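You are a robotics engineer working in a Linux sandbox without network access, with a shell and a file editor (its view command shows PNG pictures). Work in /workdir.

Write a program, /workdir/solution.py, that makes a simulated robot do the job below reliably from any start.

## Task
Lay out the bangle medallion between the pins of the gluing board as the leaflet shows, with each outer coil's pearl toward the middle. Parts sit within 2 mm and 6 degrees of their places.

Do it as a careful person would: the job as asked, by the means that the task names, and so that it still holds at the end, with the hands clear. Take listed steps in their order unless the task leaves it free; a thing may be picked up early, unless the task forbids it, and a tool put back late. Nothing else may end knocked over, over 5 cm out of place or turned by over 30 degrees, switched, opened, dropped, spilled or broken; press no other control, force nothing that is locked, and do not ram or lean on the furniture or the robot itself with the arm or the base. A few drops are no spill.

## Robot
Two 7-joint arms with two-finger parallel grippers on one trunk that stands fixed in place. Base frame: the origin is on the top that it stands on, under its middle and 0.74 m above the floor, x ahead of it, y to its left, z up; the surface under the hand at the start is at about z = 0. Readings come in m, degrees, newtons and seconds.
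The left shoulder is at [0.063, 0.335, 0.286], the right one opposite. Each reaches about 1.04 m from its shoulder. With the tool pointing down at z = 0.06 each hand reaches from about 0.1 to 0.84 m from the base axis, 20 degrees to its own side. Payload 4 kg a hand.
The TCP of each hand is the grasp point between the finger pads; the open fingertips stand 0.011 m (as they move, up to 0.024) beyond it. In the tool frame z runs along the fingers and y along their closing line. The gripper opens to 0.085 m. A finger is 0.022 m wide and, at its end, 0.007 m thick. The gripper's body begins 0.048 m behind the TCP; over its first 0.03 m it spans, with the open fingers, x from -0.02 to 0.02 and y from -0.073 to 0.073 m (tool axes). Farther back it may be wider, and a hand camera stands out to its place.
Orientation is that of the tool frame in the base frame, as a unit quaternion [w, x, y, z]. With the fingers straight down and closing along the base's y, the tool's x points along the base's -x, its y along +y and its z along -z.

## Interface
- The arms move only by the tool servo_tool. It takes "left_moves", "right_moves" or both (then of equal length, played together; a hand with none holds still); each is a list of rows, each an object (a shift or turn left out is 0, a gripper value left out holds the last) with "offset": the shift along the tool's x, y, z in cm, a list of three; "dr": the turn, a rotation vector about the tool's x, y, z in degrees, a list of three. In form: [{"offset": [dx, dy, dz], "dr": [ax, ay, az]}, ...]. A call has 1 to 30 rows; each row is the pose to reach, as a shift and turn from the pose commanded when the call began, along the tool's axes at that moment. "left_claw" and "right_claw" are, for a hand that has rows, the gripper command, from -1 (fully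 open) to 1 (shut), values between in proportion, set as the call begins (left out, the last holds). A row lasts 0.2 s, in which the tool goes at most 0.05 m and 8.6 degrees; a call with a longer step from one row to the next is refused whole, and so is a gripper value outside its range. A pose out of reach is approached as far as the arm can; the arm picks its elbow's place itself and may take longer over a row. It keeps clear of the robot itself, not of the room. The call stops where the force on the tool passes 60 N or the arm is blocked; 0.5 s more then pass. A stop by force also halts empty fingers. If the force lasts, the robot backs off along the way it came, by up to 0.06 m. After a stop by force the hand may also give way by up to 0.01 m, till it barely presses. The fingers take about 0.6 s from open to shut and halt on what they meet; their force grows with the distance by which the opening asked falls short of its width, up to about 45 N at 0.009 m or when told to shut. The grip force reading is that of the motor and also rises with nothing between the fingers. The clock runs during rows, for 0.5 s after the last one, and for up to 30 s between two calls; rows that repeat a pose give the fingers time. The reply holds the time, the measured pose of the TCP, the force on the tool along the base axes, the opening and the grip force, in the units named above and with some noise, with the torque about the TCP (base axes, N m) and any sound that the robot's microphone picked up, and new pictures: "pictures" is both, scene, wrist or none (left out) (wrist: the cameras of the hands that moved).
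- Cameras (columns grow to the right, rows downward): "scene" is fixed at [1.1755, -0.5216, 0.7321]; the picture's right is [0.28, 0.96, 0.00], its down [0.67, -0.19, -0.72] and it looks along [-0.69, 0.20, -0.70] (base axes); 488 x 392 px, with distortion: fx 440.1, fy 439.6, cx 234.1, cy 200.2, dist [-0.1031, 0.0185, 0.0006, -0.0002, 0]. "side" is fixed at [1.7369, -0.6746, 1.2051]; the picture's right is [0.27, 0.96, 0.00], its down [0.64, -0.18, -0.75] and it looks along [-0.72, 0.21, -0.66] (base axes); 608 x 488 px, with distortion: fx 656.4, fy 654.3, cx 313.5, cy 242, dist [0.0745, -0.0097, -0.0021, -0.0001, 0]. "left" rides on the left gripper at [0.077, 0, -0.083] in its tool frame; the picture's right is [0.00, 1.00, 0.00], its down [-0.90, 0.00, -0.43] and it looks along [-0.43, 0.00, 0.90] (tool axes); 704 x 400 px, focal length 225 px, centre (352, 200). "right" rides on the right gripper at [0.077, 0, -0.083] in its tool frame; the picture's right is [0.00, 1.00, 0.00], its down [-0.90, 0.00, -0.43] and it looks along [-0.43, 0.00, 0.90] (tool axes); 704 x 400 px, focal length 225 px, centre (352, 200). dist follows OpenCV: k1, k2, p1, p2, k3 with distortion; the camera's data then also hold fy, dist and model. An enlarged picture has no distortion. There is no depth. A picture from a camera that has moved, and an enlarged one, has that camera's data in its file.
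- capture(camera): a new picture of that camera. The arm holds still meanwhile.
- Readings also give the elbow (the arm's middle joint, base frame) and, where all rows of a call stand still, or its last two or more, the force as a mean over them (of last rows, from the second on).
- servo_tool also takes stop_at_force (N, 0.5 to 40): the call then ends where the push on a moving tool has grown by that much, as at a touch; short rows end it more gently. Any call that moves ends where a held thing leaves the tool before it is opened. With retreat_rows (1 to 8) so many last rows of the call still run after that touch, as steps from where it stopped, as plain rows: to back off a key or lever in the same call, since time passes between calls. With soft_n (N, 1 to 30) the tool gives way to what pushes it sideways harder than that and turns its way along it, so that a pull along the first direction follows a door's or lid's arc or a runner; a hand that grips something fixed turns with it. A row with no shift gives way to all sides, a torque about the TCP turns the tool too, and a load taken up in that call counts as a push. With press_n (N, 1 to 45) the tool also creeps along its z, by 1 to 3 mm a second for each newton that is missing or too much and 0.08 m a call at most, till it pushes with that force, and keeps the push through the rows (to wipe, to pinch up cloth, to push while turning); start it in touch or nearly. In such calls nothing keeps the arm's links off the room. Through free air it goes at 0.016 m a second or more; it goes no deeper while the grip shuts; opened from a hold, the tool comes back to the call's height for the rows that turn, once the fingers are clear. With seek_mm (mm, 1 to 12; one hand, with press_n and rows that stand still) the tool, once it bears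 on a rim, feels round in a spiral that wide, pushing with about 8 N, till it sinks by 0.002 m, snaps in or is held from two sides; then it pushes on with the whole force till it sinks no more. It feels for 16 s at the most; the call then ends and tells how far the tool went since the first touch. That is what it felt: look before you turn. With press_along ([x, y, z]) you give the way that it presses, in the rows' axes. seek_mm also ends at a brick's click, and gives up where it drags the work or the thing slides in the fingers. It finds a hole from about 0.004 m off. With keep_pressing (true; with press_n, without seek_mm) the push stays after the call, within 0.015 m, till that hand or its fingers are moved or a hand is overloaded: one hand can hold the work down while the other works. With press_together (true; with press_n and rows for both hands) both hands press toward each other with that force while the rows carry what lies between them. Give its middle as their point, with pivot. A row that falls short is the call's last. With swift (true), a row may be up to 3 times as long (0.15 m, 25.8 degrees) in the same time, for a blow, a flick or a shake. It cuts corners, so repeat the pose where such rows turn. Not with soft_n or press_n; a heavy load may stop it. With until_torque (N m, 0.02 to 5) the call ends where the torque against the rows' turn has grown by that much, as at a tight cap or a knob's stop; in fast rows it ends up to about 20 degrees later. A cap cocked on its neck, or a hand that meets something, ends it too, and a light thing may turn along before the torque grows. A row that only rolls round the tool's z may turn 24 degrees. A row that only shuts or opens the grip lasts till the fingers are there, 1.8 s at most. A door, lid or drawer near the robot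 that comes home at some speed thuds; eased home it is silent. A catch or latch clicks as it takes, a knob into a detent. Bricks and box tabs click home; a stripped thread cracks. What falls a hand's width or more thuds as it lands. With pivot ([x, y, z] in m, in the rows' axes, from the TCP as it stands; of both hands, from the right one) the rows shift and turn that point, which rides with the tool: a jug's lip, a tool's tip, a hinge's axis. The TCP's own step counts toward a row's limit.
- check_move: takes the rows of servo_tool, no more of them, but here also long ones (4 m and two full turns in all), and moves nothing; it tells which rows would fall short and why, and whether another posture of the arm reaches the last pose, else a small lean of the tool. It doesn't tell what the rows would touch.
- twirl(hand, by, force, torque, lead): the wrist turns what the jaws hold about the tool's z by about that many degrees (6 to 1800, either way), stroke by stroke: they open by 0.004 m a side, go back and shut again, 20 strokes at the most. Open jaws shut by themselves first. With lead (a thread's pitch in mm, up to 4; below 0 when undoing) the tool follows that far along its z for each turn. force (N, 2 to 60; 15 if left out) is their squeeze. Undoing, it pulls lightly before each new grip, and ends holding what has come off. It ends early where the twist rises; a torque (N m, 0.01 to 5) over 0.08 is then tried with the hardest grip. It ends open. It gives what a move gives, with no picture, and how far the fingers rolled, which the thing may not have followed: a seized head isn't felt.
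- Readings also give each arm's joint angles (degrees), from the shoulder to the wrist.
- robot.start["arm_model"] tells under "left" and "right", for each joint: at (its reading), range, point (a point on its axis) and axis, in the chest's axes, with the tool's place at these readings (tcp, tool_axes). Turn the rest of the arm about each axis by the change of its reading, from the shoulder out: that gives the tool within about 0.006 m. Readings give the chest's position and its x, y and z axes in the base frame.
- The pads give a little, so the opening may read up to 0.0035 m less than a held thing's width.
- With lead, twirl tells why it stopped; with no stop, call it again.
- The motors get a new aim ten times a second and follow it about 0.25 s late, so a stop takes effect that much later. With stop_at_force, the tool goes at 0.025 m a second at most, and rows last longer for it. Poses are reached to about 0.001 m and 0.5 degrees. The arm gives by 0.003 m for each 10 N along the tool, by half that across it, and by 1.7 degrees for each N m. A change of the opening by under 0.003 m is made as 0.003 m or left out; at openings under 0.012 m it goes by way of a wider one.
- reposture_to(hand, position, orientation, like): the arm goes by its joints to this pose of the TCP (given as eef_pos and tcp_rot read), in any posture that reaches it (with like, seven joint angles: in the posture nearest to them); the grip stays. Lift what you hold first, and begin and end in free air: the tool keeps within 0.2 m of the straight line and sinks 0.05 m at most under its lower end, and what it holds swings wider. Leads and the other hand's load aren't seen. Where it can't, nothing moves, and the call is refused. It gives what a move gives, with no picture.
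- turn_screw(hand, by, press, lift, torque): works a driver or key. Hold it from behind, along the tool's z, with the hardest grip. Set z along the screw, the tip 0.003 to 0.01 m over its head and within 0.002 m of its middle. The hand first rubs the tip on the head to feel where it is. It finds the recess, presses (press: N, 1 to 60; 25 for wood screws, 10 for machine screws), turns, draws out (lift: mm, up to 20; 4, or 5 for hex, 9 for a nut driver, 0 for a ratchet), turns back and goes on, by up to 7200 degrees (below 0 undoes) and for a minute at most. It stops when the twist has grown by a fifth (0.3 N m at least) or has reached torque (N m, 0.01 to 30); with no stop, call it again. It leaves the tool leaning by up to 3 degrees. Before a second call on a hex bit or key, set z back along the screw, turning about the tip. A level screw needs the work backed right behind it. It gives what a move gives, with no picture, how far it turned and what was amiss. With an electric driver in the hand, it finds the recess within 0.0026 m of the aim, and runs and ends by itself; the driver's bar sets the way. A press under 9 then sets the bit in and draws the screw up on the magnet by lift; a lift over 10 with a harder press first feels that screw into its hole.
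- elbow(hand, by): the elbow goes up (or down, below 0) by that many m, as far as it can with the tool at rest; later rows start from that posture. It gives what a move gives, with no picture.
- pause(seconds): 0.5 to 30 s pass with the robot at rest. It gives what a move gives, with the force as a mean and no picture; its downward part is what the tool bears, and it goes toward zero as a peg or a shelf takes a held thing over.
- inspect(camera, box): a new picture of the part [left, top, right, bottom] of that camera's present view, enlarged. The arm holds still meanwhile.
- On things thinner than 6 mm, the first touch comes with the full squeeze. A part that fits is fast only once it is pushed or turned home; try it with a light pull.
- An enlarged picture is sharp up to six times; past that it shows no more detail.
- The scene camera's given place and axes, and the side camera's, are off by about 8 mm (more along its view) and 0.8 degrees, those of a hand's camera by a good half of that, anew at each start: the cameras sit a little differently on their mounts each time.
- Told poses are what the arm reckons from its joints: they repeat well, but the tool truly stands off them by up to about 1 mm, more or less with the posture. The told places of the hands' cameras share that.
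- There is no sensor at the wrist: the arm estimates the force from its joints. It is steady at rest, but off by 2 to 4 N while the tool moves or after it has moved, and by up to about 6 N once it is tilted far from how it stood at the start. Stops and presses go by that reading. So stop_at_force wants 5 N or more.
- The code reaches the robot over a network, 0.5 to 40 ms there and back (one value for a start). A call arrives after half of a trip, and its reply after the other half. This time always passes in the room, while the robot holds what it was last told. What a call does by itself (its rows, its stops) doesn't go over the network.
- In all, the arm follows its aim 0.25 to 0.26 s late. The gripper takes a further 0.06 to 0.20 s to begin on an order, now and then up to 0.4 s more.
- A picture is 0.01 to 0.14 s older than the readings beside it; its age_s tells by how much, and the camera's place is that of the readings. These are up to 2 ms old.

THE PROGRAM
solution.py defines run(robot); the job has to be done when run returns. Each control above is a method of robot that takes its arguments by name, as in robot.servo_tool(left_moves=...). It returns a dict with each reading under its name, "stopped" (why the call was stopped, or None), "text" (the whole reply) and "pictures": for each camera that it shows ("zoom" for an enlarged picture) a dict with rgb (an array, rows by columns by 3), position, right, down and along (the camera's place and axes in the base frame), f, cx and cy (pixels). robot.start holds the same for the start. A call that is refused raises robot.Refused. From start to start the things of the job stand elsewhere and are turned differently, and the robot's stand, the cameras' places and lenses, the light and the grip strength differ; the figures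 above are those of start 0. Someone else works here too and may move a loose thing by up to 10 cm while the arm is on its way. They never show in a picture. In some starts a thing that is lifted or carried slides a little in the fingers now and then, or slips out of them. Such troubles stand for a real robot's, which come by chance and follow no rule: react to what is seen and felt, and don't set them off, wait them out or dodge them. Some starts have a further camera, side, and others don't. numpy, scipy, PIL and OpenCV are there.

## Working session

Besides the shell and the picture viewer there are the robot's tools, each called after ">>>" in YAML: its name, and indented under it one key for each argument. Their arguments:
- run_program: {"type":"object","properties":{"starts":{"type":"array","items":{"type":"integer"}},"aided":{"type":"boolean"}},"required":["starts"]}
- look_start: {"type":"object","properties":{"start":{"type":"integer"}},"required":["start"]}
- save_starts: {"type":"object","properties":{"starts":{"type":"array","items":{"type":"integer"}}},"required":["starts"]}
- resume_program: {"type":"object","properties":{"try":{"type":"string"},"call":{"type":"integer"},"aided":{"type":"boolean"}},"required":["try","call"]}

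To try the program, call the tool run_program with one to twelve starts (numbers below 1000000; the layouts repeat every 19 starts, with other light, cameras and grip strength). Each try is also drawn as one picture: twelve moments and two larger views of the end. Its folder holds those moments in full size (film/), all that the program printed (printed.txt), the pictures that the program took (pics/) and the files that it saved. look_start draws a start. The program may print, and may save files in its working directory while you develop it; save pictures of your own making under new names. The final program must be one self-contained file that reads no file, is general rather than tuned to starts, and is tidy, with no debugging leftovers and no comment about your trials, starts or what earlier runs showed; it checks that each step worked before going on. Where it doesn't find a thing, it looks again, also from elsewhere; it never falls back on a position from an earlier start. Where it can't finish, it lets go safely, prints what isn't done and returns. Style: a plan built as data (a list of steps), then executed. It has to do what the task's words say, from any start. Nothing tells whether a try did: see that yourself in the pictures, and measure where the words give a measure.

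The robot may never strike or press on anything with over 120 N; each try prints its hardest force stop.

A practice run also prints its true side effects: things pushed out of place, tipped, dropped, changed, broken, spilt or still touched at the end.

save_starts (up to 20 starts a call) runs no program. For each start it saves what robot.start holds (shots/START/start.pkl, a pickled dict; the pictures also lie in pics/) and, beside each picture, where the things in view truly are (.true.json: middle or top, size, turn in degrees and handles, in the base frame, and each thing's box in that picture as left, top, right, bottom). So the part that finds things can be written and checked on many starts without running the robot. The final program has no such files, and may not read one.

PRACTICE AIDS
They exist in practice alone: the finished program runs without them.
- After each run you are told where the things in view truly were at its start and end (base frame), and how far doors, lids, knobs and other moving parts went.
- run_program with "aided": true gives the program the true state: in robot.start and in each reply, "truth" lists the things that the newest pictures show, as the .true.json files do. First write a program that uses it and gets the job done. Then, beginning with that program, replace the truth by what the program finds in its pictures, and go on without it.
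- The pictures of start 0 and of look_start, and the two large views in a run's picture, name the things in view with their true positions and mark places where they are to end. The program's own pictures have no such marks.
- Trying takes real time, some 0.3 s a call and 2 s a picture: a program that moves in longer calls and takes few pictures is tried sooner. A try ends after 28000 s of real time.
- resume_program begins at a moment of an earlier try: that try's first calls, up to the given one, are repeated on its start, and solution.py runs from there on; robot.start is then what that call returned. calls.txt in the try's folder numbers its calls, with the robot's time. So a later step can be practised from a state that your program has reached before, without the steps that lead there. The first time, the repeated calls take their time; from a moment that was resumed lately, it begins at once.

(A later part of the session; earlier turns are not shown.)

```bash
cd /workdir; cat src/45_parts.py src/50_arm.py
```

```text
# ---------------------------------------------------------------- the parts

# A part's frame lies in the middle of its foot; a coil's x points to its pearl.
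# The groove between a coil's turns: its radius at every 6 degrees.
GROOVE = np.array([
    937, 962, 990, 1012, 1019, 1033, 1059, 1078, 1087, 1096, 1105, 1119, 1127, 1130, 1132, 1132, 1141, 1145, 1135,
    1131, 1132, 1131, 1123, 1114, 1107, 1094, 1084, 1075, 1066, 1061, 1054, 1044, 1036, 1037, 1039, 1038, 1040,
    1046, 1060, 1075, 1075, 1068, 1070, 1074, 1080, 1084, 1084, 1080, 1078, 1082, 1092, 1098, 1087, 1084, 1088,
    1103, 1116, 1118, 1126, 1137, 1153, 1181, 1192, 1204, 1219, 1234, 1240, 1246, 1258, 1269, 1287, 1285, 1291,
    1302, 1307, 1308, 1318, 1325, 1324, 1315, 1311, 1312, 1315, 1304, 1294, 1289, 1279, 1273, 1278, 1262, 1255,
    1248, 1250, 1242, 1238, 1240, 1246, 1259, 1260, 1258, 1258, 1263, 1268, 1267, 1261, 1262, 1261, 1263, 1260,
    1257, 1254, 1249, 1256, 1268, 1269, 1271, 1285, 1299, 1317, 1324, 1344, 1368, 1385, 1423]) / 100
GROOVE_ANGLES = -86.6 + 6.0 * np.arange(len(GROOVE))
GROOVE_HEIGHT = 9.8
GROOVE_POINTS = GROOVE[:, None] * toward(GROOVE_ANGLES) + GROOVE_HEIGHT * Z
# Ways in which a fallen coil may lie on other things.
TUMBLES = np.array([pose(height * Z) for height in (5, 10)] + [
    pose((2 + lean / 4) * Z, lean * toward(float(way))) for lean in (12, 24, 36, 48) for way in range(0, 360, 720 // lean)])
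BANGLE_BORE = 30.5
REST_HEIGHT = 16.0
STAND_HEIGHT = 12.0


@dataclass(frozen=True, eq=False)
class Mark:
    """How a part shows from above: a ring whose tone is higher than in the rings beside it."""
    tone: tuple
    ring: tuple
    beside: tuple       # the last of these lies outside the part
    contrast: float
    warm: tuple         # the range of the ring's own colour
    pink: tuple
    height: float
    wound: bool = False     # whether lines run round it, which tell it even among its like


@dataclass(frozen=True, eq=False)
class Kind:
    name: str
    body: tuple         # pairs of radius and height
    levels: tuple       # the heights at which it may lie, likeliest first
    mark: Mark
    curves: list
    width: float        # between the pads
    waist: float        # the height at which the pads take it
    bite: float         # how far inside the pads' edges that point should lie
    lowest: float       # how low the fingertips may go
    graze: float = 0.0  # how far they may press into what it lies on
    force: float = 12   # the least with which the pads should press
    share: float = 0.3  # of its curves, what has to be seen
    reaches: tuple = (3, 1.5, 0.8, 0.6)
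    slant: float = 3    # the angle from above at which it is best measured
    ball: bool = False
    elusive: bool = False   # easily mistaken from afar and easily knocked, so it is sought before the work begins

    @property
    def radius(self):
        return self.body[0][0]


@dataclass(eq=False)
class Part:
    kind: Kind
    frame: np.ndarray
    traced: bool = False    # whether its place is known from more than a survey


def tube(radius, height, girth, tone, contrast):
    return [circle(radius, 90, height * Z, tone=tone, contrast=contrast, side=side, swell=side * girth)
            for side in (1, -1)]


def ball(radius, height, tone, contrast):
    return [circle(0, 72, height * Z, tone=tone, contrast=contrast, side=1, swell=radius)]


CENTRE = Kind(
    "centre piece", ((33.5, 1.2), (15, 11)), (0, BOARD_HEIGHT),
    Mark(PINK, (19, 31), ((0, 13), (36, 42)), 0.3, (0, 0.5), (0.55, 1.2), 1),
    [circle(33.15, 120, 0.6 * Z, tone=PINK, contrast=0.2, side=1, swell=0.4)],
    width=29.5, waist=8, bite=4.5, lowest=2.5)
COIL = Kind(
    "coil", ((15, 10),), (0, BOARD_HEIGHT),
    Mark(BROWN, (9, 14), ((19, 25),), 0.2, (0.35, 1.1), (-0.5, -0.1), 8, wound=True),
    [Curve(GROOVE_POINTS, unit(np.gradient(GROOVE_POINTS, axis=0)))],
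    width=29.5, waist=9, bite=4, lowest=1, share=0.72, reaches=(0.8, 0.6, 0.5))
BANGLE = Kind(
    "bangle", ((33.5, 3),), (REST_HEIGHT, 0, BOARD_HEIGHT + 10),
    Mark(GREEN, (30.5, 33.5), ((26, 29), (35, 38)), 0.1, (-1.5, 0.4), (-4, -0.15), 1.5),
    tube(31.95, 1.5, 1.25, GREEN, 0.25),
    width=66.8, waist=1.5, bite=3.3, lowest=-4, graze=2.3, share=0.45, reaches=(3, 1.6, 1.2), slant=25)
PEARL = Kind(
    "pearl", ((4.5, 9),), (STAND_HEIGHT, 0, BOARD_HEIGHT),
    Mark(BRIGHT, (0, 3), ((5.5, 8.5),), 0.1, (0, 0.5), (-0.25, 0.15), 4.5),
    ball(4.45, 4.5, None, 0.15),
    width=8.8, waist=4.5, bite=1.8, lowest=2.5, share=0.45, reaches=(2, 1, 0.6), ball=True, elusive=True)
RING = Kind(
    "hanging ring", ((24, 7),), (0, BOARD_HEIGHT),
    Mark(WARM, (17.5, 23.5), ((10, 15), (26, 31)), 0.3, (1, 2.5), (-0.9, 0.3), 3.5),
    tube(20.5, 3.5, 3.5, WARM, 0.2),
    width=48, waist=3.5, bite=2.5, lowest=0.8)
POMPOM = Kind(
    "pompom", ((22, 40),), (0, BOARD_HEIGHT),
    Mark(RED, (0, 19), ((27, 35),), 0.8, (1, 3), (1, 3), 17),
    ball(21.5, 15.5, RED, 0.3),
    width=38, waist=17, bite=8, lowest=5, force=5, reaches=(6, 5, 5), ball=True)


def spot(view, kind, around, half, step=1.0):
    """Where the view shows the kind's mark near a level frame: pairs of (score, frame), best first."""
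    mark = kind.mark
    chart = Chart(view, raised(around, mark.height), half, step)
    tone = chart.tone(mark.tone)
    score = chart.band(tone, *mark.ring) - np.max([chart.band(tone, *ring) for ring in mark.beside], 0)
    if mark.wound:
        score += 8 * (chart.roundness(mark.ring[0] - 2, mark.ring[1] + 2.5) - 0.2)
    colours, whole = chart.band(chart.logs, *mark.ring), chart.band(chart.seen, *mark.ring)
    spokes = toward(np.arange(48) * 7.5)[:, :2] / step
    found = []
    for cell in chart.peaks(score, 12, mark.contrast):
        warm, pink = colours[tuple(cell)] @ WARM, colours[tuple(cell)] @ PINK
        if whole[tuple(cell)] > 0.8 and mark.warm[0] < warm < mark.warm[1] and mark.pink[0] < pink < mark.pink[1]:
            ring, outside = (chart.read(tone, cell + np.multiply.outer(np.linspace(*radii, 5), spokes)).mean(0)
                             for radii in (mark.ring, mark.beside[-1]))
            weakest = (ring - outside).reshape(8, -1).mean(1).min()
            found.append(((score[tuple(cell)] + 2 * weakest) / 3, raised(chart.frame_at(cell), -mark.height)))
    return sorted(found, key=lambda pair: -pair[0])


def top_bangle(views, seat, guess):
    """The pose of the uppermost of the bangles stacked about a seat, from views on opposite sides; or None."""
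    curves = [replace(curve, upper=True, swell=1.5 * curve.side) for curve in BANGLE.curves]
    ways = np.arange(6) * 60.0
    starts = [guess, seat, raised(seat, -3), *(seat @ pose(2 * toward(ways) + 3 * Z, 6 * toward(ways - 90)))]
    found = max((fit(views, curves, start, (3, 3, 8, 0.01), (3, 1.6, 1)) for start in starts), key=lambda one: one.count)
    return found if found.share > BANGLE.share else None


def align_groove(view, guess, doubt):
    """The coil's pose near the guess at which its groove lies on the darkest lines."""
    chart = Chart(view, guess @ pose(GROOVE_HEIGHT * Z), 15 + doubt, 0.25)
    bright = chart.tone(BRIGHT)
    lines = np.clip(cv2.GaussianBlur(bright, (0, 0), 3) - cv2.GaussianBlur(bright, (0, 0), 0.7), -0.2, 0.2)
    reach, best = int(15 / chart.step), (-np.inf, guess)
    for yaw in range(0, 360, 8):
        pattern = np.zeros((2 * reach + 1,) * 2, np.float32)
        pattern[tuple(np.rint(apply(about(Z, yaw), GROOVE_POINTS)[:, :2] / chart.step).astype(int).T + reach)] = 1
        _, score, _, (column, row) = cv2.minMaxLoc(cv2.matchTemplate(lines, pattern, cv2.TM_CCORR))
        if score > best[0]:
            best = (score, chart.frame_at((row + reach, column + reach), yaw) @ pose(-GROOVE_HEIGHT * Z))
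    return best[1]


def groove_turn(view, frame):
    """How far a coil is turned from the frame, told by the ends and the bends of its groove."""
    def bends(unwound):
        blurs = [ndimage.gaussian_filter(unwound, (1, width), mode=("wrap", "nearest")) for width in (1.5, 6)]
        lines = np.clip(blurs[0] - blurs[1], -0.25, 0.25)
        return np.fft.rfft(lines - ndimage.gaussian_filter1d(lines, 7, axis=0, mode="wrap"), axis=0)

    radii, angles = np.arange(7, 16, 0.1), np.arange(GROOVE_ANGLES[0] - 3, GROOVE_ANGLES[-1] + 4).astype(int)
    pattern = np.zeros((360, len(radii)))
    np.add.at(pattern, angles % 360, -0.6 * np.exp(-5 * (radii - np.interp(angles, GROOVE_ANGLES, GROOVE)[:, None]) ** 2))
    points = apply(frame, toward(np.arange(360.0))[:, None] * radii[:, None] + GROOVE_HEIGHT * Z)
    seen = np.nan_to_num(view.colours(points) @ BRIGHT)
    return wrapped(np.fft.irfft((bends(seen) * bends(pattern).conj()).sum(1), 1440).argmax() / 4)


def locate(view, kind, guess, doubt=4.0):
    """The part's pose within the doubt of the guess, or None if the view doesn't show it there."""
    def refine(start, lean):
        return fit([view], kind.curves, start, (3, 0.1 if kind.ball else 3, lean, 0.01), kind.reaches)

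    middle = kind.curves[0].points[0]
    sight = unit(origin(inverse(guess) @ view.camera) - middle)
    if kind.ball and sight[2] < 0.55:
        # From the side, a ball's outline tells its height rather than its distance: turn it to face the camera.
        swivel = pose(middle, np.degrees(np.arccos(sight[2])) * unit(np.cross(Z, sight))) @ pose(-middle)
        found = locate(view, kind, guess @ swivel, doubt)
        return found and replace(found, frame=found.frame @ inverse(swivel))
    if kind is COIL:
        starts = [align_groove(view, guess, doubt)]
    else:
        ticks = np.linspace(-doubt, doubt, 2 * round(doubt / kind.reaches[0] / 1.5) + 1) * (doubt > 0.75 * kind.reaches[0])
        starts = guess @ pose(lattice(ticks, ticks, [0]))
    lean = 0.01 if kind.ball else 8
    found = max((refine(start, lean) for start in starts), key=lambda one: one.count)
    plain = refine(pose(origin(found.frame - guess)) @ guess @ about(Z, yaw_of(inverse(guess) @ found.frame)), 0.01)
    if plain.count > 0.9 * found.count:
        found, lean = plain, 0.01
    for _ in range(3 if kind is COIL else 0):
        found = refine(found.frame @ about(Z, groove_turn(view, found.frame)), lean)
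    middle = origin(found.frame @ pose(kind.waist * Z))
    facing = unit(origin(view.camera) - middle) @ found.frame[:3, 2]
    needed = kind.share * (np.clip(facing / 0.8, 0.8, 1) ** 1.5 if kind is COIL else 1)
    if kind is PEARL and np.median(view.colours(middle + lattice([-2, 0, 2], [-2, 0, 2], [0])[None]) @ RED) > 0.18:
        return None
    return found if found.share > needed and found.count > 15 else None


# ---------------------------------------------------------------- the arm

WIDEST = 85.0
PAD_HALF = 11.0
LENS = np.array([77.0, 0, -83])      # the camera's place in the tool frame
WRIST = np.array([0, 0, -309.5])
WRIST_RANGE = (251.0, 722.0)         # from the shoulder
TWIST_RANGE = (30.0, 322.0)          # heading less the arm's bearing; the last joint's stops lie outside it
PICTURE = np.array([704, 400])
LOOK_HEIGHT = 330.0                  # above all that stands on the table
SQUEEZES = (3.0, 6.5)                # how far the opening asked falls short of a width: at first, and for a weak grip


def tool_pose(position, heading, tilt=0.0):
    """Fingers down and the camera looking toward the heading; a tilt above 0 swings the fingers that way."""
    return level(position, heading) @ about(Y, 180 - np.asarray(tilt, float))


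def heading_of(tool):
    return bearing(tool[..., :2, 1]) - 90


def fingertip(opening):
    """How far the fingertips stand beyond the TCP; they swing on links 57 mm long."""
    return np.sqrt(57.15 ** 2 - (opening / 2 - 5.3) ** 2) - 32.4


class Arm:
    def __init__(self, robot, side):
        self.robot, self.side, self.reply = robot, side, robot.start
        self.creep = []         # the camera's told places since that reply; they show how the arm has crept
        shoulder = np.array(robot.start["arm_model"][side]["point"][1])
        self.shoulder = 1000 * (shoulder + robot.start["chest position"])
        self.mount, self.cast = np.eye(4), 0.0
        self.aim = self.tool    # the commanded pose, drawn a little toward the measured one after each move
        self.trail = []         # the last poses that the tool has passed
        self.home = None        # the reply at an easy posture high over the board
        self.squeeze = SQUEEZES[0]

    def reading(self, name):
        return np.array(self.reply[f"{self.side}_{name}"], float)

    @property
    def tool(self):
        turn = Rotation.from_quat(np.roll(self.reading("tcp_rot"), -1)).as_rotvec(degrees=True)
        return pose(1000 * self.reading("eef_pos") + (self.creep[-1] - self.creep[0] if self.creep else 0), turn)

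    @property
    def opening(self):
        return 1000 * float(self.reading("opening"))

    @property
    def holds(self):
        return self.reading("gripper_force") > 2

    def wrist_of(self, tool):
        return origin(tool @ pose(WRIST)) - self.shoulder

    def twist_of(self, tool):
        return (heading_of(tool) - bearing(self.wrist_of(tool))) % 360

    def spans(self, tool):
        wrist = self.wrist_of(tool)
        return (length(wrist) > WRIST_RANGE[0]) & (length(wrist) < WRIST_RANGE[1]) & (length(wrist[..., :2]) > 200)

    def strain(self, tool):
        """How awkward the poses are for the arm; infinite for those out of its reach."""
        twist, stretch = self.twist_of(tool), length(self.wrist_of(tool))
        cost = (((twist - 180) / 110) ** 6 + (lean_of(tool) / 12) ** 2
                + np.maximum(WRIST_RANGE[0] + 37 - stretch, 0) / 6 + np.maximum(stretch - WRIST_RANGE[1] + 30, 0) / 6)
        return np.where(self.spans(tool) & (twist > TWIST_RANGE[0]) & (twist < TWIST_RANGE[1]), cost, np.inf)

    def path(self, start, goal, pace):
        """Poses in a line from start to goal, turning the way round that the last joint allows."""
        swing = self.twist_of(goal) - self.twist_of(start) + wrapped(
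            bearing(self.wrist_of(goal)) - bearing(self.wrist_of(start)))
        leans = [inverse(level(origin(end), heading_of(end))) @ end for end in (start, goal)]
        shift, bend = origin(goal - start), turn_of(inverse(leans[0]) @ leans[1])
        count = int(max(length(shift) / pace, (abs(swing) + length(bend)) / 8)) + 1
        share = np.arange(1, count + 1) / count
        return (level(origin(start) + np.outer(share, shift), heading_of(start) + share * swing)
                @ leans[0] @ pose(turn=np.outer(share, bend)))

    def rows(self, poses):
        steps = inverse(self.aim) @ poses
        return {f"{self.side}_moves": [{"offset": (offset / 10).tolist(), "dr": turn.tolist()}
                                       for offset, turn in zip(origin(steps), turn_of(steps))]}

    def follow(self, poses, opening=None, **options):
        """Run through the poses; False if something stopped the arm."""
        if opening is not None:
            options[f"{self.side}_claw"] = float(np.clip(1 - 2 * opening / WIDEST, -1, 1))
        for part in np.array_split(poses, len(poses) // 24 + 1):
            self.reply, self.creep = self.robot.servo_tool(**self.rows(part), **options), []
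            passed = part[:length(origin(part - self.tool)).argmin() + 1]
            self.trail = [*self.trail, *passed][-5:]
            error = inverse(part[-1]) @ self.tool
            if self.reply["stopped"] or length(origin(error)) > 6:
                self.aim = self.tool
                return False
            self.aim = part[-1] @ pose(0.35 * origin(error), 0.35 * turn_of(error))
        return True

    def move(self, goal, pace=40.0, **options):
        if not self.follow(self.path(self.aim, goal, pace), **options):
            raise Setback(f"the arm stopped short ({self.reply['stopped'] or 'out of reach'})")

    def lift(self, height):
        if origin(self.tool)[2] < height - 2:
            self.move(raised(self.tool, height - origin(self.tool)[2]), pace=15)

    def park(self):
        self.lift(LOOK_HEIGHT)
        out = (origin(self.tool) - self.shoulder) * [1, 1, 0]
        self.move(pose(290 * unit(out) - out) @ self.tool)

    def straighten(self):
        """If the wrist has bent over to its other side, where it can't turn as planned, go up and back to home."""
        if self.reading("joint angles")[5] > 0:
            return
        for _ in range(10):
            if origin(self.tool)[2] < LOOK_HEIGHT - 20:
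                self.follow(self.path(self.aim, raised(self.aim, LOOK_HEIGHT - origin(self.aim)[2]), 15))
        self.lift(LOOK_HEIGHT - 20)
        position, orientation, like = (self.home[f"{self.side}_{name}"] for name in ("eef_pos", "tcp_rot", "joint angles"))
        self.reply = self.robot.reposture_to(hand=self.side, position=position, orientation=orientation, like=like)
        self.creep = []
        self.aim = self.tool

    def lower(self, goal):
        """Go gently to a pose below; False if the hand met something on the way."""
        if origin(self.tool - goal)[2] > 20:
            self.move(raised(goal, 16), pace=15)
        if self.follow(self.path(self.aim, goal, 4), stop_at_force=7):
            self.settle(goal)
        return length(origin(self.tool - goal)) < 2

    def settle(self, goal):
        """Work off the small error that a move leaves, as long as nothing pushes back; whether the tool is near."""
        for _ in range(6):
            error = origin(self.tool - goal)
            if (length(error[:2]) < 0.45 and abs(error[2]) < 0.7) or length(self.reading("wrist_force")) > 7:
                break
            self.move(goal)
        return apart(self.tool, goal) < 0.8

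    def set_opening(self, opening):
        self.follow(np.array([self.aim] * 4), opening)

    def grasp(self, width, force):
        """Shut the fingers on a thing of that width, and further if they press with less than that force."""
        self.set_opening(width - self.squeeze)
        if self.reading("gripper_force") < force:
            self.set_opening(width - SQUEEZES[1])
            if self.holds:
                self.squeeze = SQUEEZES[1]

    def look(self, centre=None, radius=0.0):
        """A picture, enlarged to show a ball about the centre if one is given. Its place is reckoned from the tool's."""
        if centre is None:
            picture = self.robot.capture(camera=self.side)["pictures"][self.side]
        else:
            seen = origin(inverse(self.tool @ pose(LENS, -25.5 * Y) @ about(Z, 90) @ self.mount) @ pose(centre))
            scale = 224.6 / max(seen[2], 20)
            half = PICTURE / 2 / np.clip(PICTURE[1] / 2 / (scale * radius), 1, 6)
            middle = np.clip(PICTURE / 2 + scale * seen[:2], half, PICTURE - half)
            box = [int(round(edge)) for edge in (*(middle - half), *(middle + half))]
            picture = self.robot.inspect(camera=self.side, box=box)["pictures"]["zoom"]
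        self.creep.append(1000 * np.array(picture["position"]))
        return View({**picture, "position": origin(self.tool @ pose(LENS)) / 1000}, self.mount, self.cast)

    def viewpoint(self, target, distance, heading, tilt=0.0, ahead=0.0):
        """The tool pose whose camera has the target at that distance, that many degrees ahead of the fingers' way."""
        sight = origin(about(Y, -np.asarray(ahead, float)) @ pose(np.multiply.outer(distance, Z)))
        return tool_pose(target, heading, tilt) @ pose(-LENS - sight)
```

```bash
cd /workdir; cat src/60_ground.py src/70_plan.py; cat dev/hook.py; ls runs/030 | head -30
```

```text
# ---------------------------------------------------------------- obstacles

LEAFLET_SIZE = (193.0, 420.0, 265.0)    # depth, width and height as it stands
LEAFLET_PRINT = 400.0                   # the width of what is printed on it
LEAFLET_SLOPE = np.tan(np.radians(60))
WORK_HALF = 450.0                       # parts are sought this far from the board


class Relief:
    """A height map of what stands about a centre, each thing widened by a margin."""
    HALF = 650

    def __init__(self, centre, margin):
        self.corner, self.margin = np.asarray(centre)[:2] - self.HALF, margin
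        self.heights = np.zeros((2 * self.HALF, 2 * self.HALF), np.float32)

    def add(self, frame, reach, height):
        """Raise the map to height(x, y), a function of the frame's coordinates, within reach of its origin."""
        middle = origin(frame)[:2] - self.corner
        low, high = (np.clip(middle + sign * (reach + self.margin + 2), 0, 2 * self.HALF).astype(int) for sign in (-1, 1))
        local = apply(inverse(level(origin(frame), yaw_of(frame))),
                      lattice(np.arange(low[0], high[0]), np.arange(low[1], high[1]), [0]) + [*self.corner, 0])
        window = self.heights[low[0]:high[0], low[1]:high[1]]
        np.maximum(window, height(local[:, 0], local[:, 1]).reshape(window.shape), out=window)

    def add_post(self, frame, radius, height):
        self.add(frame, radius, lambda x, y: (np.hypot(x, y) < radius + self.margin) * (origin(frame)[2] + height))

    def add_block(self, frame, half, height):
        self.add(frame, np.hypot(*half), lambda x, y: (origin(frame)[2] + height) * (
            (np.abs(x) < half[0] + self.margin) & (np.abs(y) < half[1] + self.margin)))

    def add_leaflet(self, front, doubt):
        depth, width, height = LEAFLET_SIZE
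        ahead, reach = 2 + 5 * self.margin, width / 2 + (3 + doubt / 2) * self.margin
        self.add(front, np.hypot(depth + ahead, reach), lambda x, y: np.clip(
            (ahead - x) * LEAFLET_SLOPE, 0, height + ahead) * ((x > -depth - ahead) & (np.abs(y) < reach)))

    def gap(self, frames, points):
        """For each frame, the least height of its points over the map."""
        placed = apply(frames, points)
        cells = np.clip(np.rint(placed[..., :2] - self.corner).astype(int), 0, 2 * self.HALF - 1)
        return (placed[..., 2] - self.heights[cells[..., 0], cells[..., 1]]).min(-1)


def box_skin(spacing, *spans):
    points = lattice(*(np.linspace(low, high, int((high - low) / spacing) + 2) for low, high in spans))
    return points[((points == points.min(0)) | (points == points.max(0))).any(1)]


HAND_BODY = np.vstack([
    box_skin(22, (30, 100), (-20, 20), (-118, -77)), box_skin(22, (30, 78), (-50, 50), (-165, -130)),
    box_skin(22, (-60, -30), (-25, 25), (-130, -80)),
    *(45 * toward(np.arange(0, 360, 30.0)) + depth * Z for depth in range(-340, -70, 22))])


def hand_skin(closed, opened):
    """Points on the hand, in the tool frame, that cover its fingers from one opening to the other."""
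    tip, pad = fingertip(closed), (-PAD_HALF, PAD_HALF)
    finger = np.vstack([box_skin(3, pad, (closed / 2, opened / 2 + 7), (tip - 7, tip)),
                        box_skin(5, pad, (closed / 2, opened / 2 + 7), (-20, tip - 10)),
                        box_skin(4, (-8, 8), (opened / 2 + 10, opened / 2 + 13.5), (-20, tip - 7)),
                        box_skin(14, (-14, 14), (closed / 2, opened / 2 + 24), (-40, -20)),
                        box_skin(20, (-20, 20), (closed / 2, opened / 2 + 33), (-60, -40)),
                        box_skin(20, (-20, 20), (0, min(opened / 2 + 43, 73)), (-100, -60))])
    return np.vstack([finger, finger * [1, -1, 1], HAND_BODY])


def stereo_points(first, second):
    """The places of the features that two views share."""
    finder = cv2.SIFT_create(contrastThreshold=0.02)
    features = [finder.detectAndCompute(cv2.cvtColor(view.rgb, cv2.COLOR_RGB2GRAY), None) for view in (first, second)]
    if min(len(keys) for keys, _ in features) < 2:
        return np.zeros((0, 3))
    pairs = np.array([(*features[0][0][best.queryIdx].pt, *features[1][0][best.trainIdx].pt)
                      for best, other in cv2.BFMatcher().knnMatch(features[0][1], features[1][1], 2)
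                      if best.distance < 0.8 * other.distance]).reshape(-1, 4)
    rays, other_rays, base = first.rays(pairs[:, :2]), second.rays(pairs[:, 2:]), origin(second.camera - first.camera)
    normals = np.cross(rays, other_rays)
    ranges = (np.cross(base, other_rays) * normals).sum(1) / (length(normals) ** 2 + 1e-12)
    agree = np.abs((unit(np.cross(base, rays)) * other_rays).sum(1)) < 0.005
    return (origin(first.camera) + ranges[:, None] * rays)[agree & (ranges > 100) & (ranges < 800)]


def find_leaflet(points):
    """The frame of the middle of the leaning sheet's foot, x pointing out of it, and its doubt sideways; or None."""
    points = points[(points[:, 2] > 25) & (points[:, 2] < LEAFLET_SIZE[2])]
    if len(points) < 25:
        return None
    yaws = np.arange(0, 360, 0.5)
    fronts = toward(yaws) @ points.T + points[:, 2] / LEAFLET_SLOPE
    support = np.array([(np.abs(row - row[:, None]) < 5).sum(1) for row in fronts])
    best, example = np.unravel_index(support.argmax(), support.shape)
    on_sheet = np.abs(fronts[best] - fronts[best, example]) < 7
    along = points[on_sheet] @ toward(yaws[best] + 90)
    along = along[np.abs(along - np.median(along)) < 0.75 * LEAFLET_SIZE[1]]
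    if len(along) < 25:
        return None
    middle = [np.median(fronts[best, on_sheet]), (along.max() + along.min()) / 2, 0]
    return about(Z, yaws[best]) @ pose(middle), max(LEAFLET_PRINT - np.ptp(along), 0) / 2


def find_rest(view, bangle):
    """The frame of the dark bar under a bangle, x along it; None if it lies on none."""
    frames = lattice(np.arange(-90, 90, 2), np.arange(-20, 21, 2))
    frames = level([*origin(bangle)[:2], 0], frames[:, 0]) @ pose(np.outer(frames[:, 1], Y))
    left, bar, right = (
        np.nan_to_num(view.colours(apply(frames, lattice(np.arange(-39, 40, 6), across, [7]))) @ BRIGHT,
                      nan=5).mean(1) for across in ((27, 30, 36), (-23, -20, 0, 20, 23), (-27, -30, -36)))
    contrast = (left + right) / 2 - bar - np.abs(left - right) / 4
    return frames[contrast.argmax()] if contrast.max() > 0.35 else None


# ---------------------------------------------------------------- the plan

@dataclass(frozen=True, eq=False)
class Step:
    name: str
    kind: Kind
    seat: np.ndarray    # in the board's frame
    play: float             # how far it may be seen to lie beside its seat
    rise: float = 2.0       # and how far over or under it
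    keyed: bool = False     # whether its turn matters
    pinched: bool = False   # whether it is centred with the fingers once it is down
    covered: bool = False   # whether later parts hide it


DISC = CENTRE.body[0][1]
BANGLE_ROOM = 0.4       # the coils go this far outward, so that the bangles pass them freely
PLAN = [
    Step("centre piece", CENTRE, pose(), play=1.0, covered=True),
    *(Step(f"coil {n + 1}", COIL, level(SLOTS[n], SLOT_ANGLES[n] + 180) @ pose(-BANGLE_ROOM * X), play=1.0, keyed=True)
      for n in range(8)),
    *(Step(f"bangle {n + 1}", BANGLE, pose((DISC + 3 * n) * Z), play=1.8, rise=1.0, covered=n < 2) for n in range(3)),
    Step("pearl", PEARL, pose(DISC * Z), play=1.9),
    Step("hanging ring", RING, pose(POST), play=1.6),
    Step("pompom", POMPOM, pose(NEST), play=1.8, pinched=True),
]
LENIENCE = 0.6          # added to those limits once a step has had its strict tries
ATTEMPTS = 10
CARRY_HEIGHT = 48.0     # of the fingertips or of the foot of what they hold
APPROACHES = ((13.0, 0), (5.0, 10))    # the opening beyond the part's width as the fingers come, and its cost
RELEASE_ROOM = 4.0      # the same as they go
LONGEST_DROP = 20.0
MARGINS = (0.6, 2.0, 5.0)   # the room about the fingers: needed, good and ample




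# ---- development hooks (not part of the final program)
import pickle as _pickle, time as _time, sys as _sys, traceback as _tb
_LOG=[]; _TXT=[]; _J=[None]; _STEP=['']; _TRUTH=[None]; _QUIET=[0]; _SETTLE=[]
_NAMES={'centre piece':'pink centre piece','coil':'pearl coil','bangle':'thin bangle','pearl':'loose pearl','hanging ring':'hanging ring','pompom':'tight pompom'}
class _Proxy:
    def __init__(s,r): s._r=r; s.n=0
    def __getattr__(s,k):
        f=getattr(s._r,k)
        if k in ('servo_tool','inspect','capture'):
            def g(**kw):
                s.n+=1; r=f(**kw)
                if k!='servo_tool': _TRUTH[0]=r.get('truth')
                return r
            return g
        return f
def _say(*a): _TXT.append(' '.join(str(x) for x in a))
def _six(T): return np.r_[origin(T),turn_of(T)].round(2)
def _hd(a,T): return 'p%s h%.0f tw%.0f lean%.0f wr%.0f'%(origin(T).round(1),wrapped(heading_of(T)),a.twist_of(T),lean_of(T),length(a.wrist_of(T)))
def _things():
    t=_TRUTH[0]
    return (t.get('things',[]) if isinstance(t,dict) else t) or []
def _vs(kind,fr):
    c=[t for t in _things() if t['name']==_NAMES[kind.name] or (kind is PEARL and 'pearl' in t['name'] and 'coil' not in t['name'] and 'stand' not in t['name'])]
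    if not c: return ''
    t=min(c,key=lambda t:length(1000*np.array(t['centre'])-origin(fr)))
    return 'TRUTH d%s z%.0f'%((origin(fr)[:2]-1000*np.array(t['centre'][:2])).round(1),origin(fr)[2]-1000*t['foot_top_z'][0])+(' dyaw %.1f'%wrapped(yaw_of(fr)-180-t['yaw']) if kind is COIL else '')+(' tilt %s'%t['tilt'] if t['tilt'] else '')
_look=Arm.look
def _logged(self,centre=None,radius=0.0):
    v=_look(self,centre,radius); f=_sys._getframe(1); j=_J[0]
    if f.f_code.co_name=='behold': f=f.f_back
    v.index=len(_LOG)
    _LOG.append(dict(tag=f.f_code.co_name,step=_STEP[0],told=v.told,focal=v.focal,middle=v.middle,mount=v.mount,cast=self.cast,png=cv2.imencode('.jpg',v.rgb,[1,90])[1],tool=self.tool,opening=self.opening,centre=centre,side=self.side,time=self.reply['time'],q=self.reading('joint angles'),board=j and j.board,fits=[],held=j and j.held and j.held.frame,truth=_things()))
    _say('  view',v.index,f.f_code.co_name,'c%d t%.0f'%(self.robot.n,self.reply['time']),_hd(self,self.tool),'q',self.reading('joint angles').round().astype(int),'F',self.reading('wrist_force'),'op %.1f/%.0f'%(self.opening,self.reading('gripper_force')))
    return v
Arm.look=_logged
_locate=locate
def locate(view,kind,guess,*a,**k):
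    r=_locate(view,kind,guess,*a,**k)
    _LOG[view.index]['fits'].append(dict(kind=kind.name,guess=guess,frame=r and r.frame,share=r and r.share))
    if r or not _QUIET[0]: _say('    locate',kind.name,*(('at',origin(r.frame).round(1),'yaw %.1f lean %.1f'%(yaw_of(r.frame),lean_of(r.frame)),'moved',origin(r.frame-guess).round(1),'%.1f'%wrapped(yaw_of(r.frame)-yaw_of(guess)),'share %.2f/%d'%(r.share,r.count),_vs(kind,r.frame)) if r else ('NONE',)))
    return r
_fit=fit
def fit(*a):
    r=_fit(*a)
    if _sys._getframe(1).f_code.co_name=='check_board': _say('    board',origin(r.frame).round(2),'%.2f'%yaw_of(r.frame),'share %.2f/%d'%(r.share,r.count))
    return r
_refit=refit_board
def refit_board(*a):
    r=_refit(*a); _say('    refit',origin(r.frame).round(2),'%.2f'%yaw_of(r.frame),'share %.2f/%d'%(r.share,r.count)); return r
def _wrap(cls,name,after,quiet=0):
    f=getattr(cls,name)
    def g(self,*a,**k):
        t=_time.process_time(); _QUIET[0]+=quiet
        try: r=f(self,*a,**k)
        except Setback as e: _say('!!',name,e); raise
        finally: _QUIET[0]-=quiet
        after(self,r,a,_time.process_time()-t); return r
    g.__name__=name; setattr(cls,name,g)
_wrap(Job,'choose_grip',lambda j,r,a,t:_say('  grip',_hd(j.arm,r[0]),'op',r[1],'held',origin(inverse(r[0])@a[1].frame).round(1),'cpu %.1f'%t))
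_wrap(Job,'make_out',lambda j,r,a,t:_say('    made out',r and _six(r.frame),'cpu %.1f'%t),1)
_wrap(Job,'check_hold',lambda j,r,a,t:_say('    held',origin(j.held.frame).round(1)))
_wrap(Job,'calibrate',lambda j,r,a,t:_say('mount',_six(j.arm.mount),'board',origin(j.board).round(2),'%.2f'%yaw_of(j.board),'cast',j.arm.cast))
_wrap(Job,'survey',lambda j,r,a,t:_say('survey cpu %.1f'%t,' '.join('%s(%d,%d,%d)'%(p.kind.name[:2],*origin(p.frame).round()) for p in j.loose),'leaflet',j.leaflet and (_six(j.leaflet[0]).round().tolist(),round(j.leaflet[1])),'rests',len(j.rests)))
_wrap(Job,'recover',lambda j,r,a,t:_say('  recovered'))
_wrap(Job,'pick',lambda j,r,a,t:_say('    picked op %.1f/%.0f'%(j.arm.opening,j.arm.reading('gripper_force')),origin(j.held.frame).round(1)))
_wrap(Job,'place',lambda j,r,a,t:None)
_wrap(Job,'find',lambda j,r,a,t:None)
_wrap(Arm,'lower',lambda m,r,a,t:_say('    lower',r,'err',origin(m.tool-a[0]).round(1),'F',m.reading('wrist_force')))
_follow=Arm.follow
def _fl(self,poses,opening=None,**o):
    before=self.tool; r=_follow(self,poses,opening,**o)
    _SETTLE.append((before,poses[-1],self.tool,len(poses),_sys._getframe(2).f_code.co_name,self.reading('joint angles')))
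    if not r: _say('    STOPPED',self.reply['stopped'],_hd(self,self.tool),'goal',_hd(self,poses[-1]),'q',self.reading('joint angles').round(),'F',self.reading('wrist_force'))
    return r
Arm.follow=_fl
_seated=seated
def seated(step,board,frame,*al):
    r=_seated(step,board,frame,*al); m=inverse(board@step.seat)@frame; _say('  seated',step.name,r,origin(m).round(1),'lean %.1f'%lean_of(m),'yaw %.1f'%yaw_of(m) if step.keyed else ''); return r
_work=Job.work
def _l(self,step,strict):
    _STEP[0]=step.name; _say('==',step.name); return _work(self,step,strict)
Job.work=_l
_review=Job.review
def _r(self):
    _STEP[0]='review'; _say('== review'); return _review(self)
Job.review=_r
_init=Job.__init__
def _i(self,*a): _J[0]=self; _init(self,*a)
Job.__init__=_i
_run=run
def run(robot):
    np.set_printoptions(precision=2,suppress=True,linewidth=250)
    t=_time.time(); del _LOG[:],_TXT[:],_SETTLE[:]
    try: _run(_Proxy(robot))
    except Exception: _say(_tb.format_exc()); print(_tb.format_exc()[-600:])
    finally:
        _pickle.dump(_LOG,open('views.pkl','wb')); _pickle.dump(_SETTLE,open('moves.pkl','wb')); open('trace.txt','w').write('\n'.join(_TXT)+'\n'); print('real %.0f s, %d pictures'%(_time.time()-t,len(_LOG)))ls: cannot access 'runs/030': No such file or directory
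```

```bash
cd /workdir; ls runs | tail -30
```

```text
021_start5
021_start6
021_start9
022_start22
023_start22
024_start22
025_start22
026_start22
027_start22
028_start22
029_start0
029_start22
029_start41
029_start43
029_start46
029_start48
029_start52
029_start56
030_start39
030_start40
030_start42
030_start44
030_start45
030_start47
030_start49
030_start50
030_start51
030_start52
030_start53
030_start54
```

```bash
cd /workdir; for s in 39 40 42 44 45 47 49 50 51 52 53 54; do echo "--- $s"; grep -E 'seated (bangle 3|pompom|pearl|hanging)' runs/030_start$s/trace.txt | tr -s ' ' | tr '\n' ';'; echo; done; ls runs/030_start49
```

```text
--- 39
 seated bangle 3 True [ 0.1 0.6 -0. ] lean 0.8 ; seated pearl True [-0.4 -0.8 -0.2] lean 0.0 ; seated hanging ring True [-0. 0.6 -0.2] lean 0.0 ; seated pompom True [-0.2 -0.5 -0.2] lean 0.0 ; seated bangle 3 True [-0. 0.2 0.4] lean 0.8 ; seated pearl True [-0.6 -0.8 0.3] lean 0.0 ; seated hanging ring True [-1.5 0.3 -0.3] lean 0.0 ; seated pompom True [ 0.6 -0.8 0.2] lean 0.0 ;
--- 40
 seated bangle 3 True [-0.8 -0.1 0.3] lean 0.2 ; seated pearl True [-0. 0.7 -0.1] lean 0.0 ; seated hanging ring True [-0.2 -0.5 0.3] lean 0.0 ; seated pompom True [ 0. 0. -0.1] lean 0.0 ; seated bangle 3 True [-0.6 -0.2 0.7] lean 0.4 ; seated pearl True [0.3 1. 0.3] lean 0.0 ; seated hanging ring True [-0.6 -0.2 -0.1] lean 0.0 ; seated pompom True [0.6 0.2 0.2] lean 0.0 ;
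--- 42
 seated bangle 3 False [-0.3 0.5 1.7] lean 2.2 ; seated bangle 3 False [-0.3 0.6 1.7] lean 2.3 ; seated bangle 3 True [-0.4 0.5 0.3] lean 0.3 ; seated pearl True [ 0. -0.6 0.2] lean 0.0 ; seated hanging ring True [-0.1 -0.2 -0.1] lean 0.0 ; seated pompom True [-0.9 0.2 -0.2] lean 0.0 ; seated bangle 3 True [-0.1 0.4 0.8] lean 0.7 ; seated pearl True [ 0. -0.9 -0.2] lean 0.0 ; seated hanging ring True [-1.6 -0.6 -0.3] lean 0.0 ; seated pompom True [-0.3 0.3 0.2] lean 0.0 ;
--- 44
 seated bangle 3 True [-0.4 0.2 0.4] lean 0.5 ; seated pearl True [ 0.6 -0.1 0.3] lean 0.0 ; seated hanging ring True [-1.4 0.1 0. ] lean 0.0 ; seated pompom True [-0.2 1. -0.3] lean 0.0 ; seated bangle 3 True [ 0.7 0.6 -0.3] lean 0.3 ; seated pearl True [ 1. 0.5 -0.1] lean 0.0 ; seated hanging ring True [-1.3 0.6 -0.3] lean 0.0 ; seated pompom True [0.1 0.8 0.5] lean 0.0 ; seated bangle 3 True [ 0.8 0.6 -0.4] lean 0.2 ; seated pearl True [0.6 0.2 0.3] lean 0.0 ; seated hanging ring True [-1.1 0.4 -0.3] lean 2.3 ; seated pompom True [0.3 0.6 0.2] lean 0.0 ;
--- 45
 seated bangle 3 True [-0. -0.3 -0.5] lean 1.7 ; seated pearl True [0.2 0.6 0.2] lean 0.0 ; seated hanging ring True [0.5 0.3 0.7] lean 0.0 ; seated pompom True [-0.7 0.2 -0.1] lean 0.0 ; seated bangle 3 True [ 0.2 -0.4 -0.4] lean 1.6 ; seated pearl True [0.7 0.4 0.1] lean 0.0 ; seated hanging ring True [-0.6 0.3 0.8] lean 0.0 ; seated pompom True [ 0.3 -0.1 0.2] lean 0.0 ;
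--- 47
 seated bangle 3 True [ 0.9 -0.1 -0.7] lean 1.7 ; seated pearl True [0.4 0. 0.1] lean 0.0 ; seated hanging ring True [0.3 0.5 0.8] lean 0.0 ; seated pompom True [-0.5 0.1 0.1] lean 0.0 ; seated bangle 3 True [ 1.1 -0.4 -0.4] lean 1.7 ; seated pearl True [0.6 0.3 0.8] lean 0.0 ; seated hanging ring True [-0.9 0. 0.1] lean 0.0 ; seated pompom True [0.2 0. 0.4] lean 0.0 ;
--- 49
 seated bangle 3 True [ 0.4 0.1 -0.9] lean 0.6 ; seated pearl True [ 0.3 -0.2 0.2] lean 0.0 ; seated hanging ring True [-0.5 0.1 0.5] lean 0.0 ; seated pompom False [-2.3 1.3 0.1] lean 0.0 ; seated pompom True [-0.6 1.4 0.6] lean 0.0 ; seated bangle 3 True [ 0.9 0.1 -0.6] lean 0.0 ; seated pearl True [ 0.3 -0. 0.6] lean 0.0 ; seated hanging ring True [-1.5 0.1 -0.1] lean 0.0 ; seated pompom True [-0.4 1.4 0.4] lean 0.0 ;
--- 50
 seated bangle 3 True [-0.7 -0.6 0.8] lean 2.0 ; seated pearl True [ 0. 0.4 -0.1] lean 0.0 ; seated hanging ring True [ 0. -0.3 0.3] lean 0.0 ; seated pompom True [-1.6 -0.6 0.1] lean 0.0 ; seated bangle 3 True [-0.5 -0.5 1.1] lean 2.6 ; seated pearl True [0.2 0.7 0.1] lean 0.0 ; seated hanging ring True [-0.7 0.5 0.1] lean 0.0 ; seated pompom True [-0.6 -0.7 0.4] lean 0.0 ;
--- 51
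 seated bangle 3 True [-0.3 -0.1 -0.6] lean 1.8 ; seated pearl True [-0.9 -0.7 -0.2] lean 0.0 ; seated hanging ring True [-0.4 -0.3 0.6] lean 0.0 ; seated pompom True [-0.5 0.8 -0.1] lean 0.0 ; seated bangle 3 True [ 0.2 -0.2 -0.5] lean 1.9 ; seated pearl True [-0.8 -0.6 0.2] lean 0.0 ; seated hanging ring True [-1.1 -0. -0.3] lean 0.0 ; seated pompom True [-0. 0.5 0.7] lean 0.0 ;
--- 52
 seated bangle 3 True [ 0.2 -0.6 -0.7] lean 1.7 ; seated pearl True [0.1 0.1 0.1] lean 0.0 ; seated hanging ring True [0.5 0.3 0.4] lean 0.0 ; seated pompom True [-1.6 0. 0.6] lean 0.0 ; seated bangle 3 True [ 0.4 -0.7 -0.1] lean 1.9 ; seated pearl True [ 0.1 0.3 -0.3] lean 0.0 ; seated hanging ring True [-0.8 0.5 0.2] lean 0.0 ; seated pompom True [-0.1 -0.2 0.1] lean 0.0 ;
--- 53
 seated bangle 3 False [0.8 1.9 1.9] lean 4.1 ; seated bangle 3 False [0.6 1.8 2.1] lean 4.1 ; seated bangle 3 True [-0.2 -1.1 -0.4] lean 2.1 ; seated pearl True [ 0.1 -0.6 -0. ] lean 0.0 ; seated hanging ring True [ 0.2 -0.7 0.4] lean 0.0 ; seated pompom True [ 0.2 -0.2 -0.1] lean 0.0 ; seated bangle 3 True [-0.2 -1.3 -0.4] lean 2.0 ; seated pearl True [ 0.4 -1. 0.2] lean 0.0 ; seated hanging ring True [-1.3 -0.8 0.2] lean 0.0 ; seated pompom True [ 0.7 -0.4 0.5] lean 0.0 ;
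--- 54
 seated bangle 3 False [-1. 0.6 1.7] lean 3.4 ; seated bangle 3 False [-0.8 0.4 1.6] lean 3.0 ; seated bangle 3 True [-0.8 -0.1 -0. ] lean 0.3 ; seated pearl True [0.5 0.6 0.1] lean 0.0 ; seated hanging ring True [0.3 0.4 0.3] lean 0.0 ; seated pompom True [ 0.3 0.1 -0.3] lean 0.0 ; seated bangle 3 True [-1. -0.2 0.5] lean 0.4 ; seated pearl True [0.4 0.9 0.7] lean 0.0 ; seated hanging ring True [-0.6 0.5 0.2] lean 0.0 ; seated pompom True [1.1 0.2 0.3] lean 0.0 ;
calls.txt
film
film.png
moves.pkl
pics
printed.txt
solution.py
trace.txt
views.pkl
```

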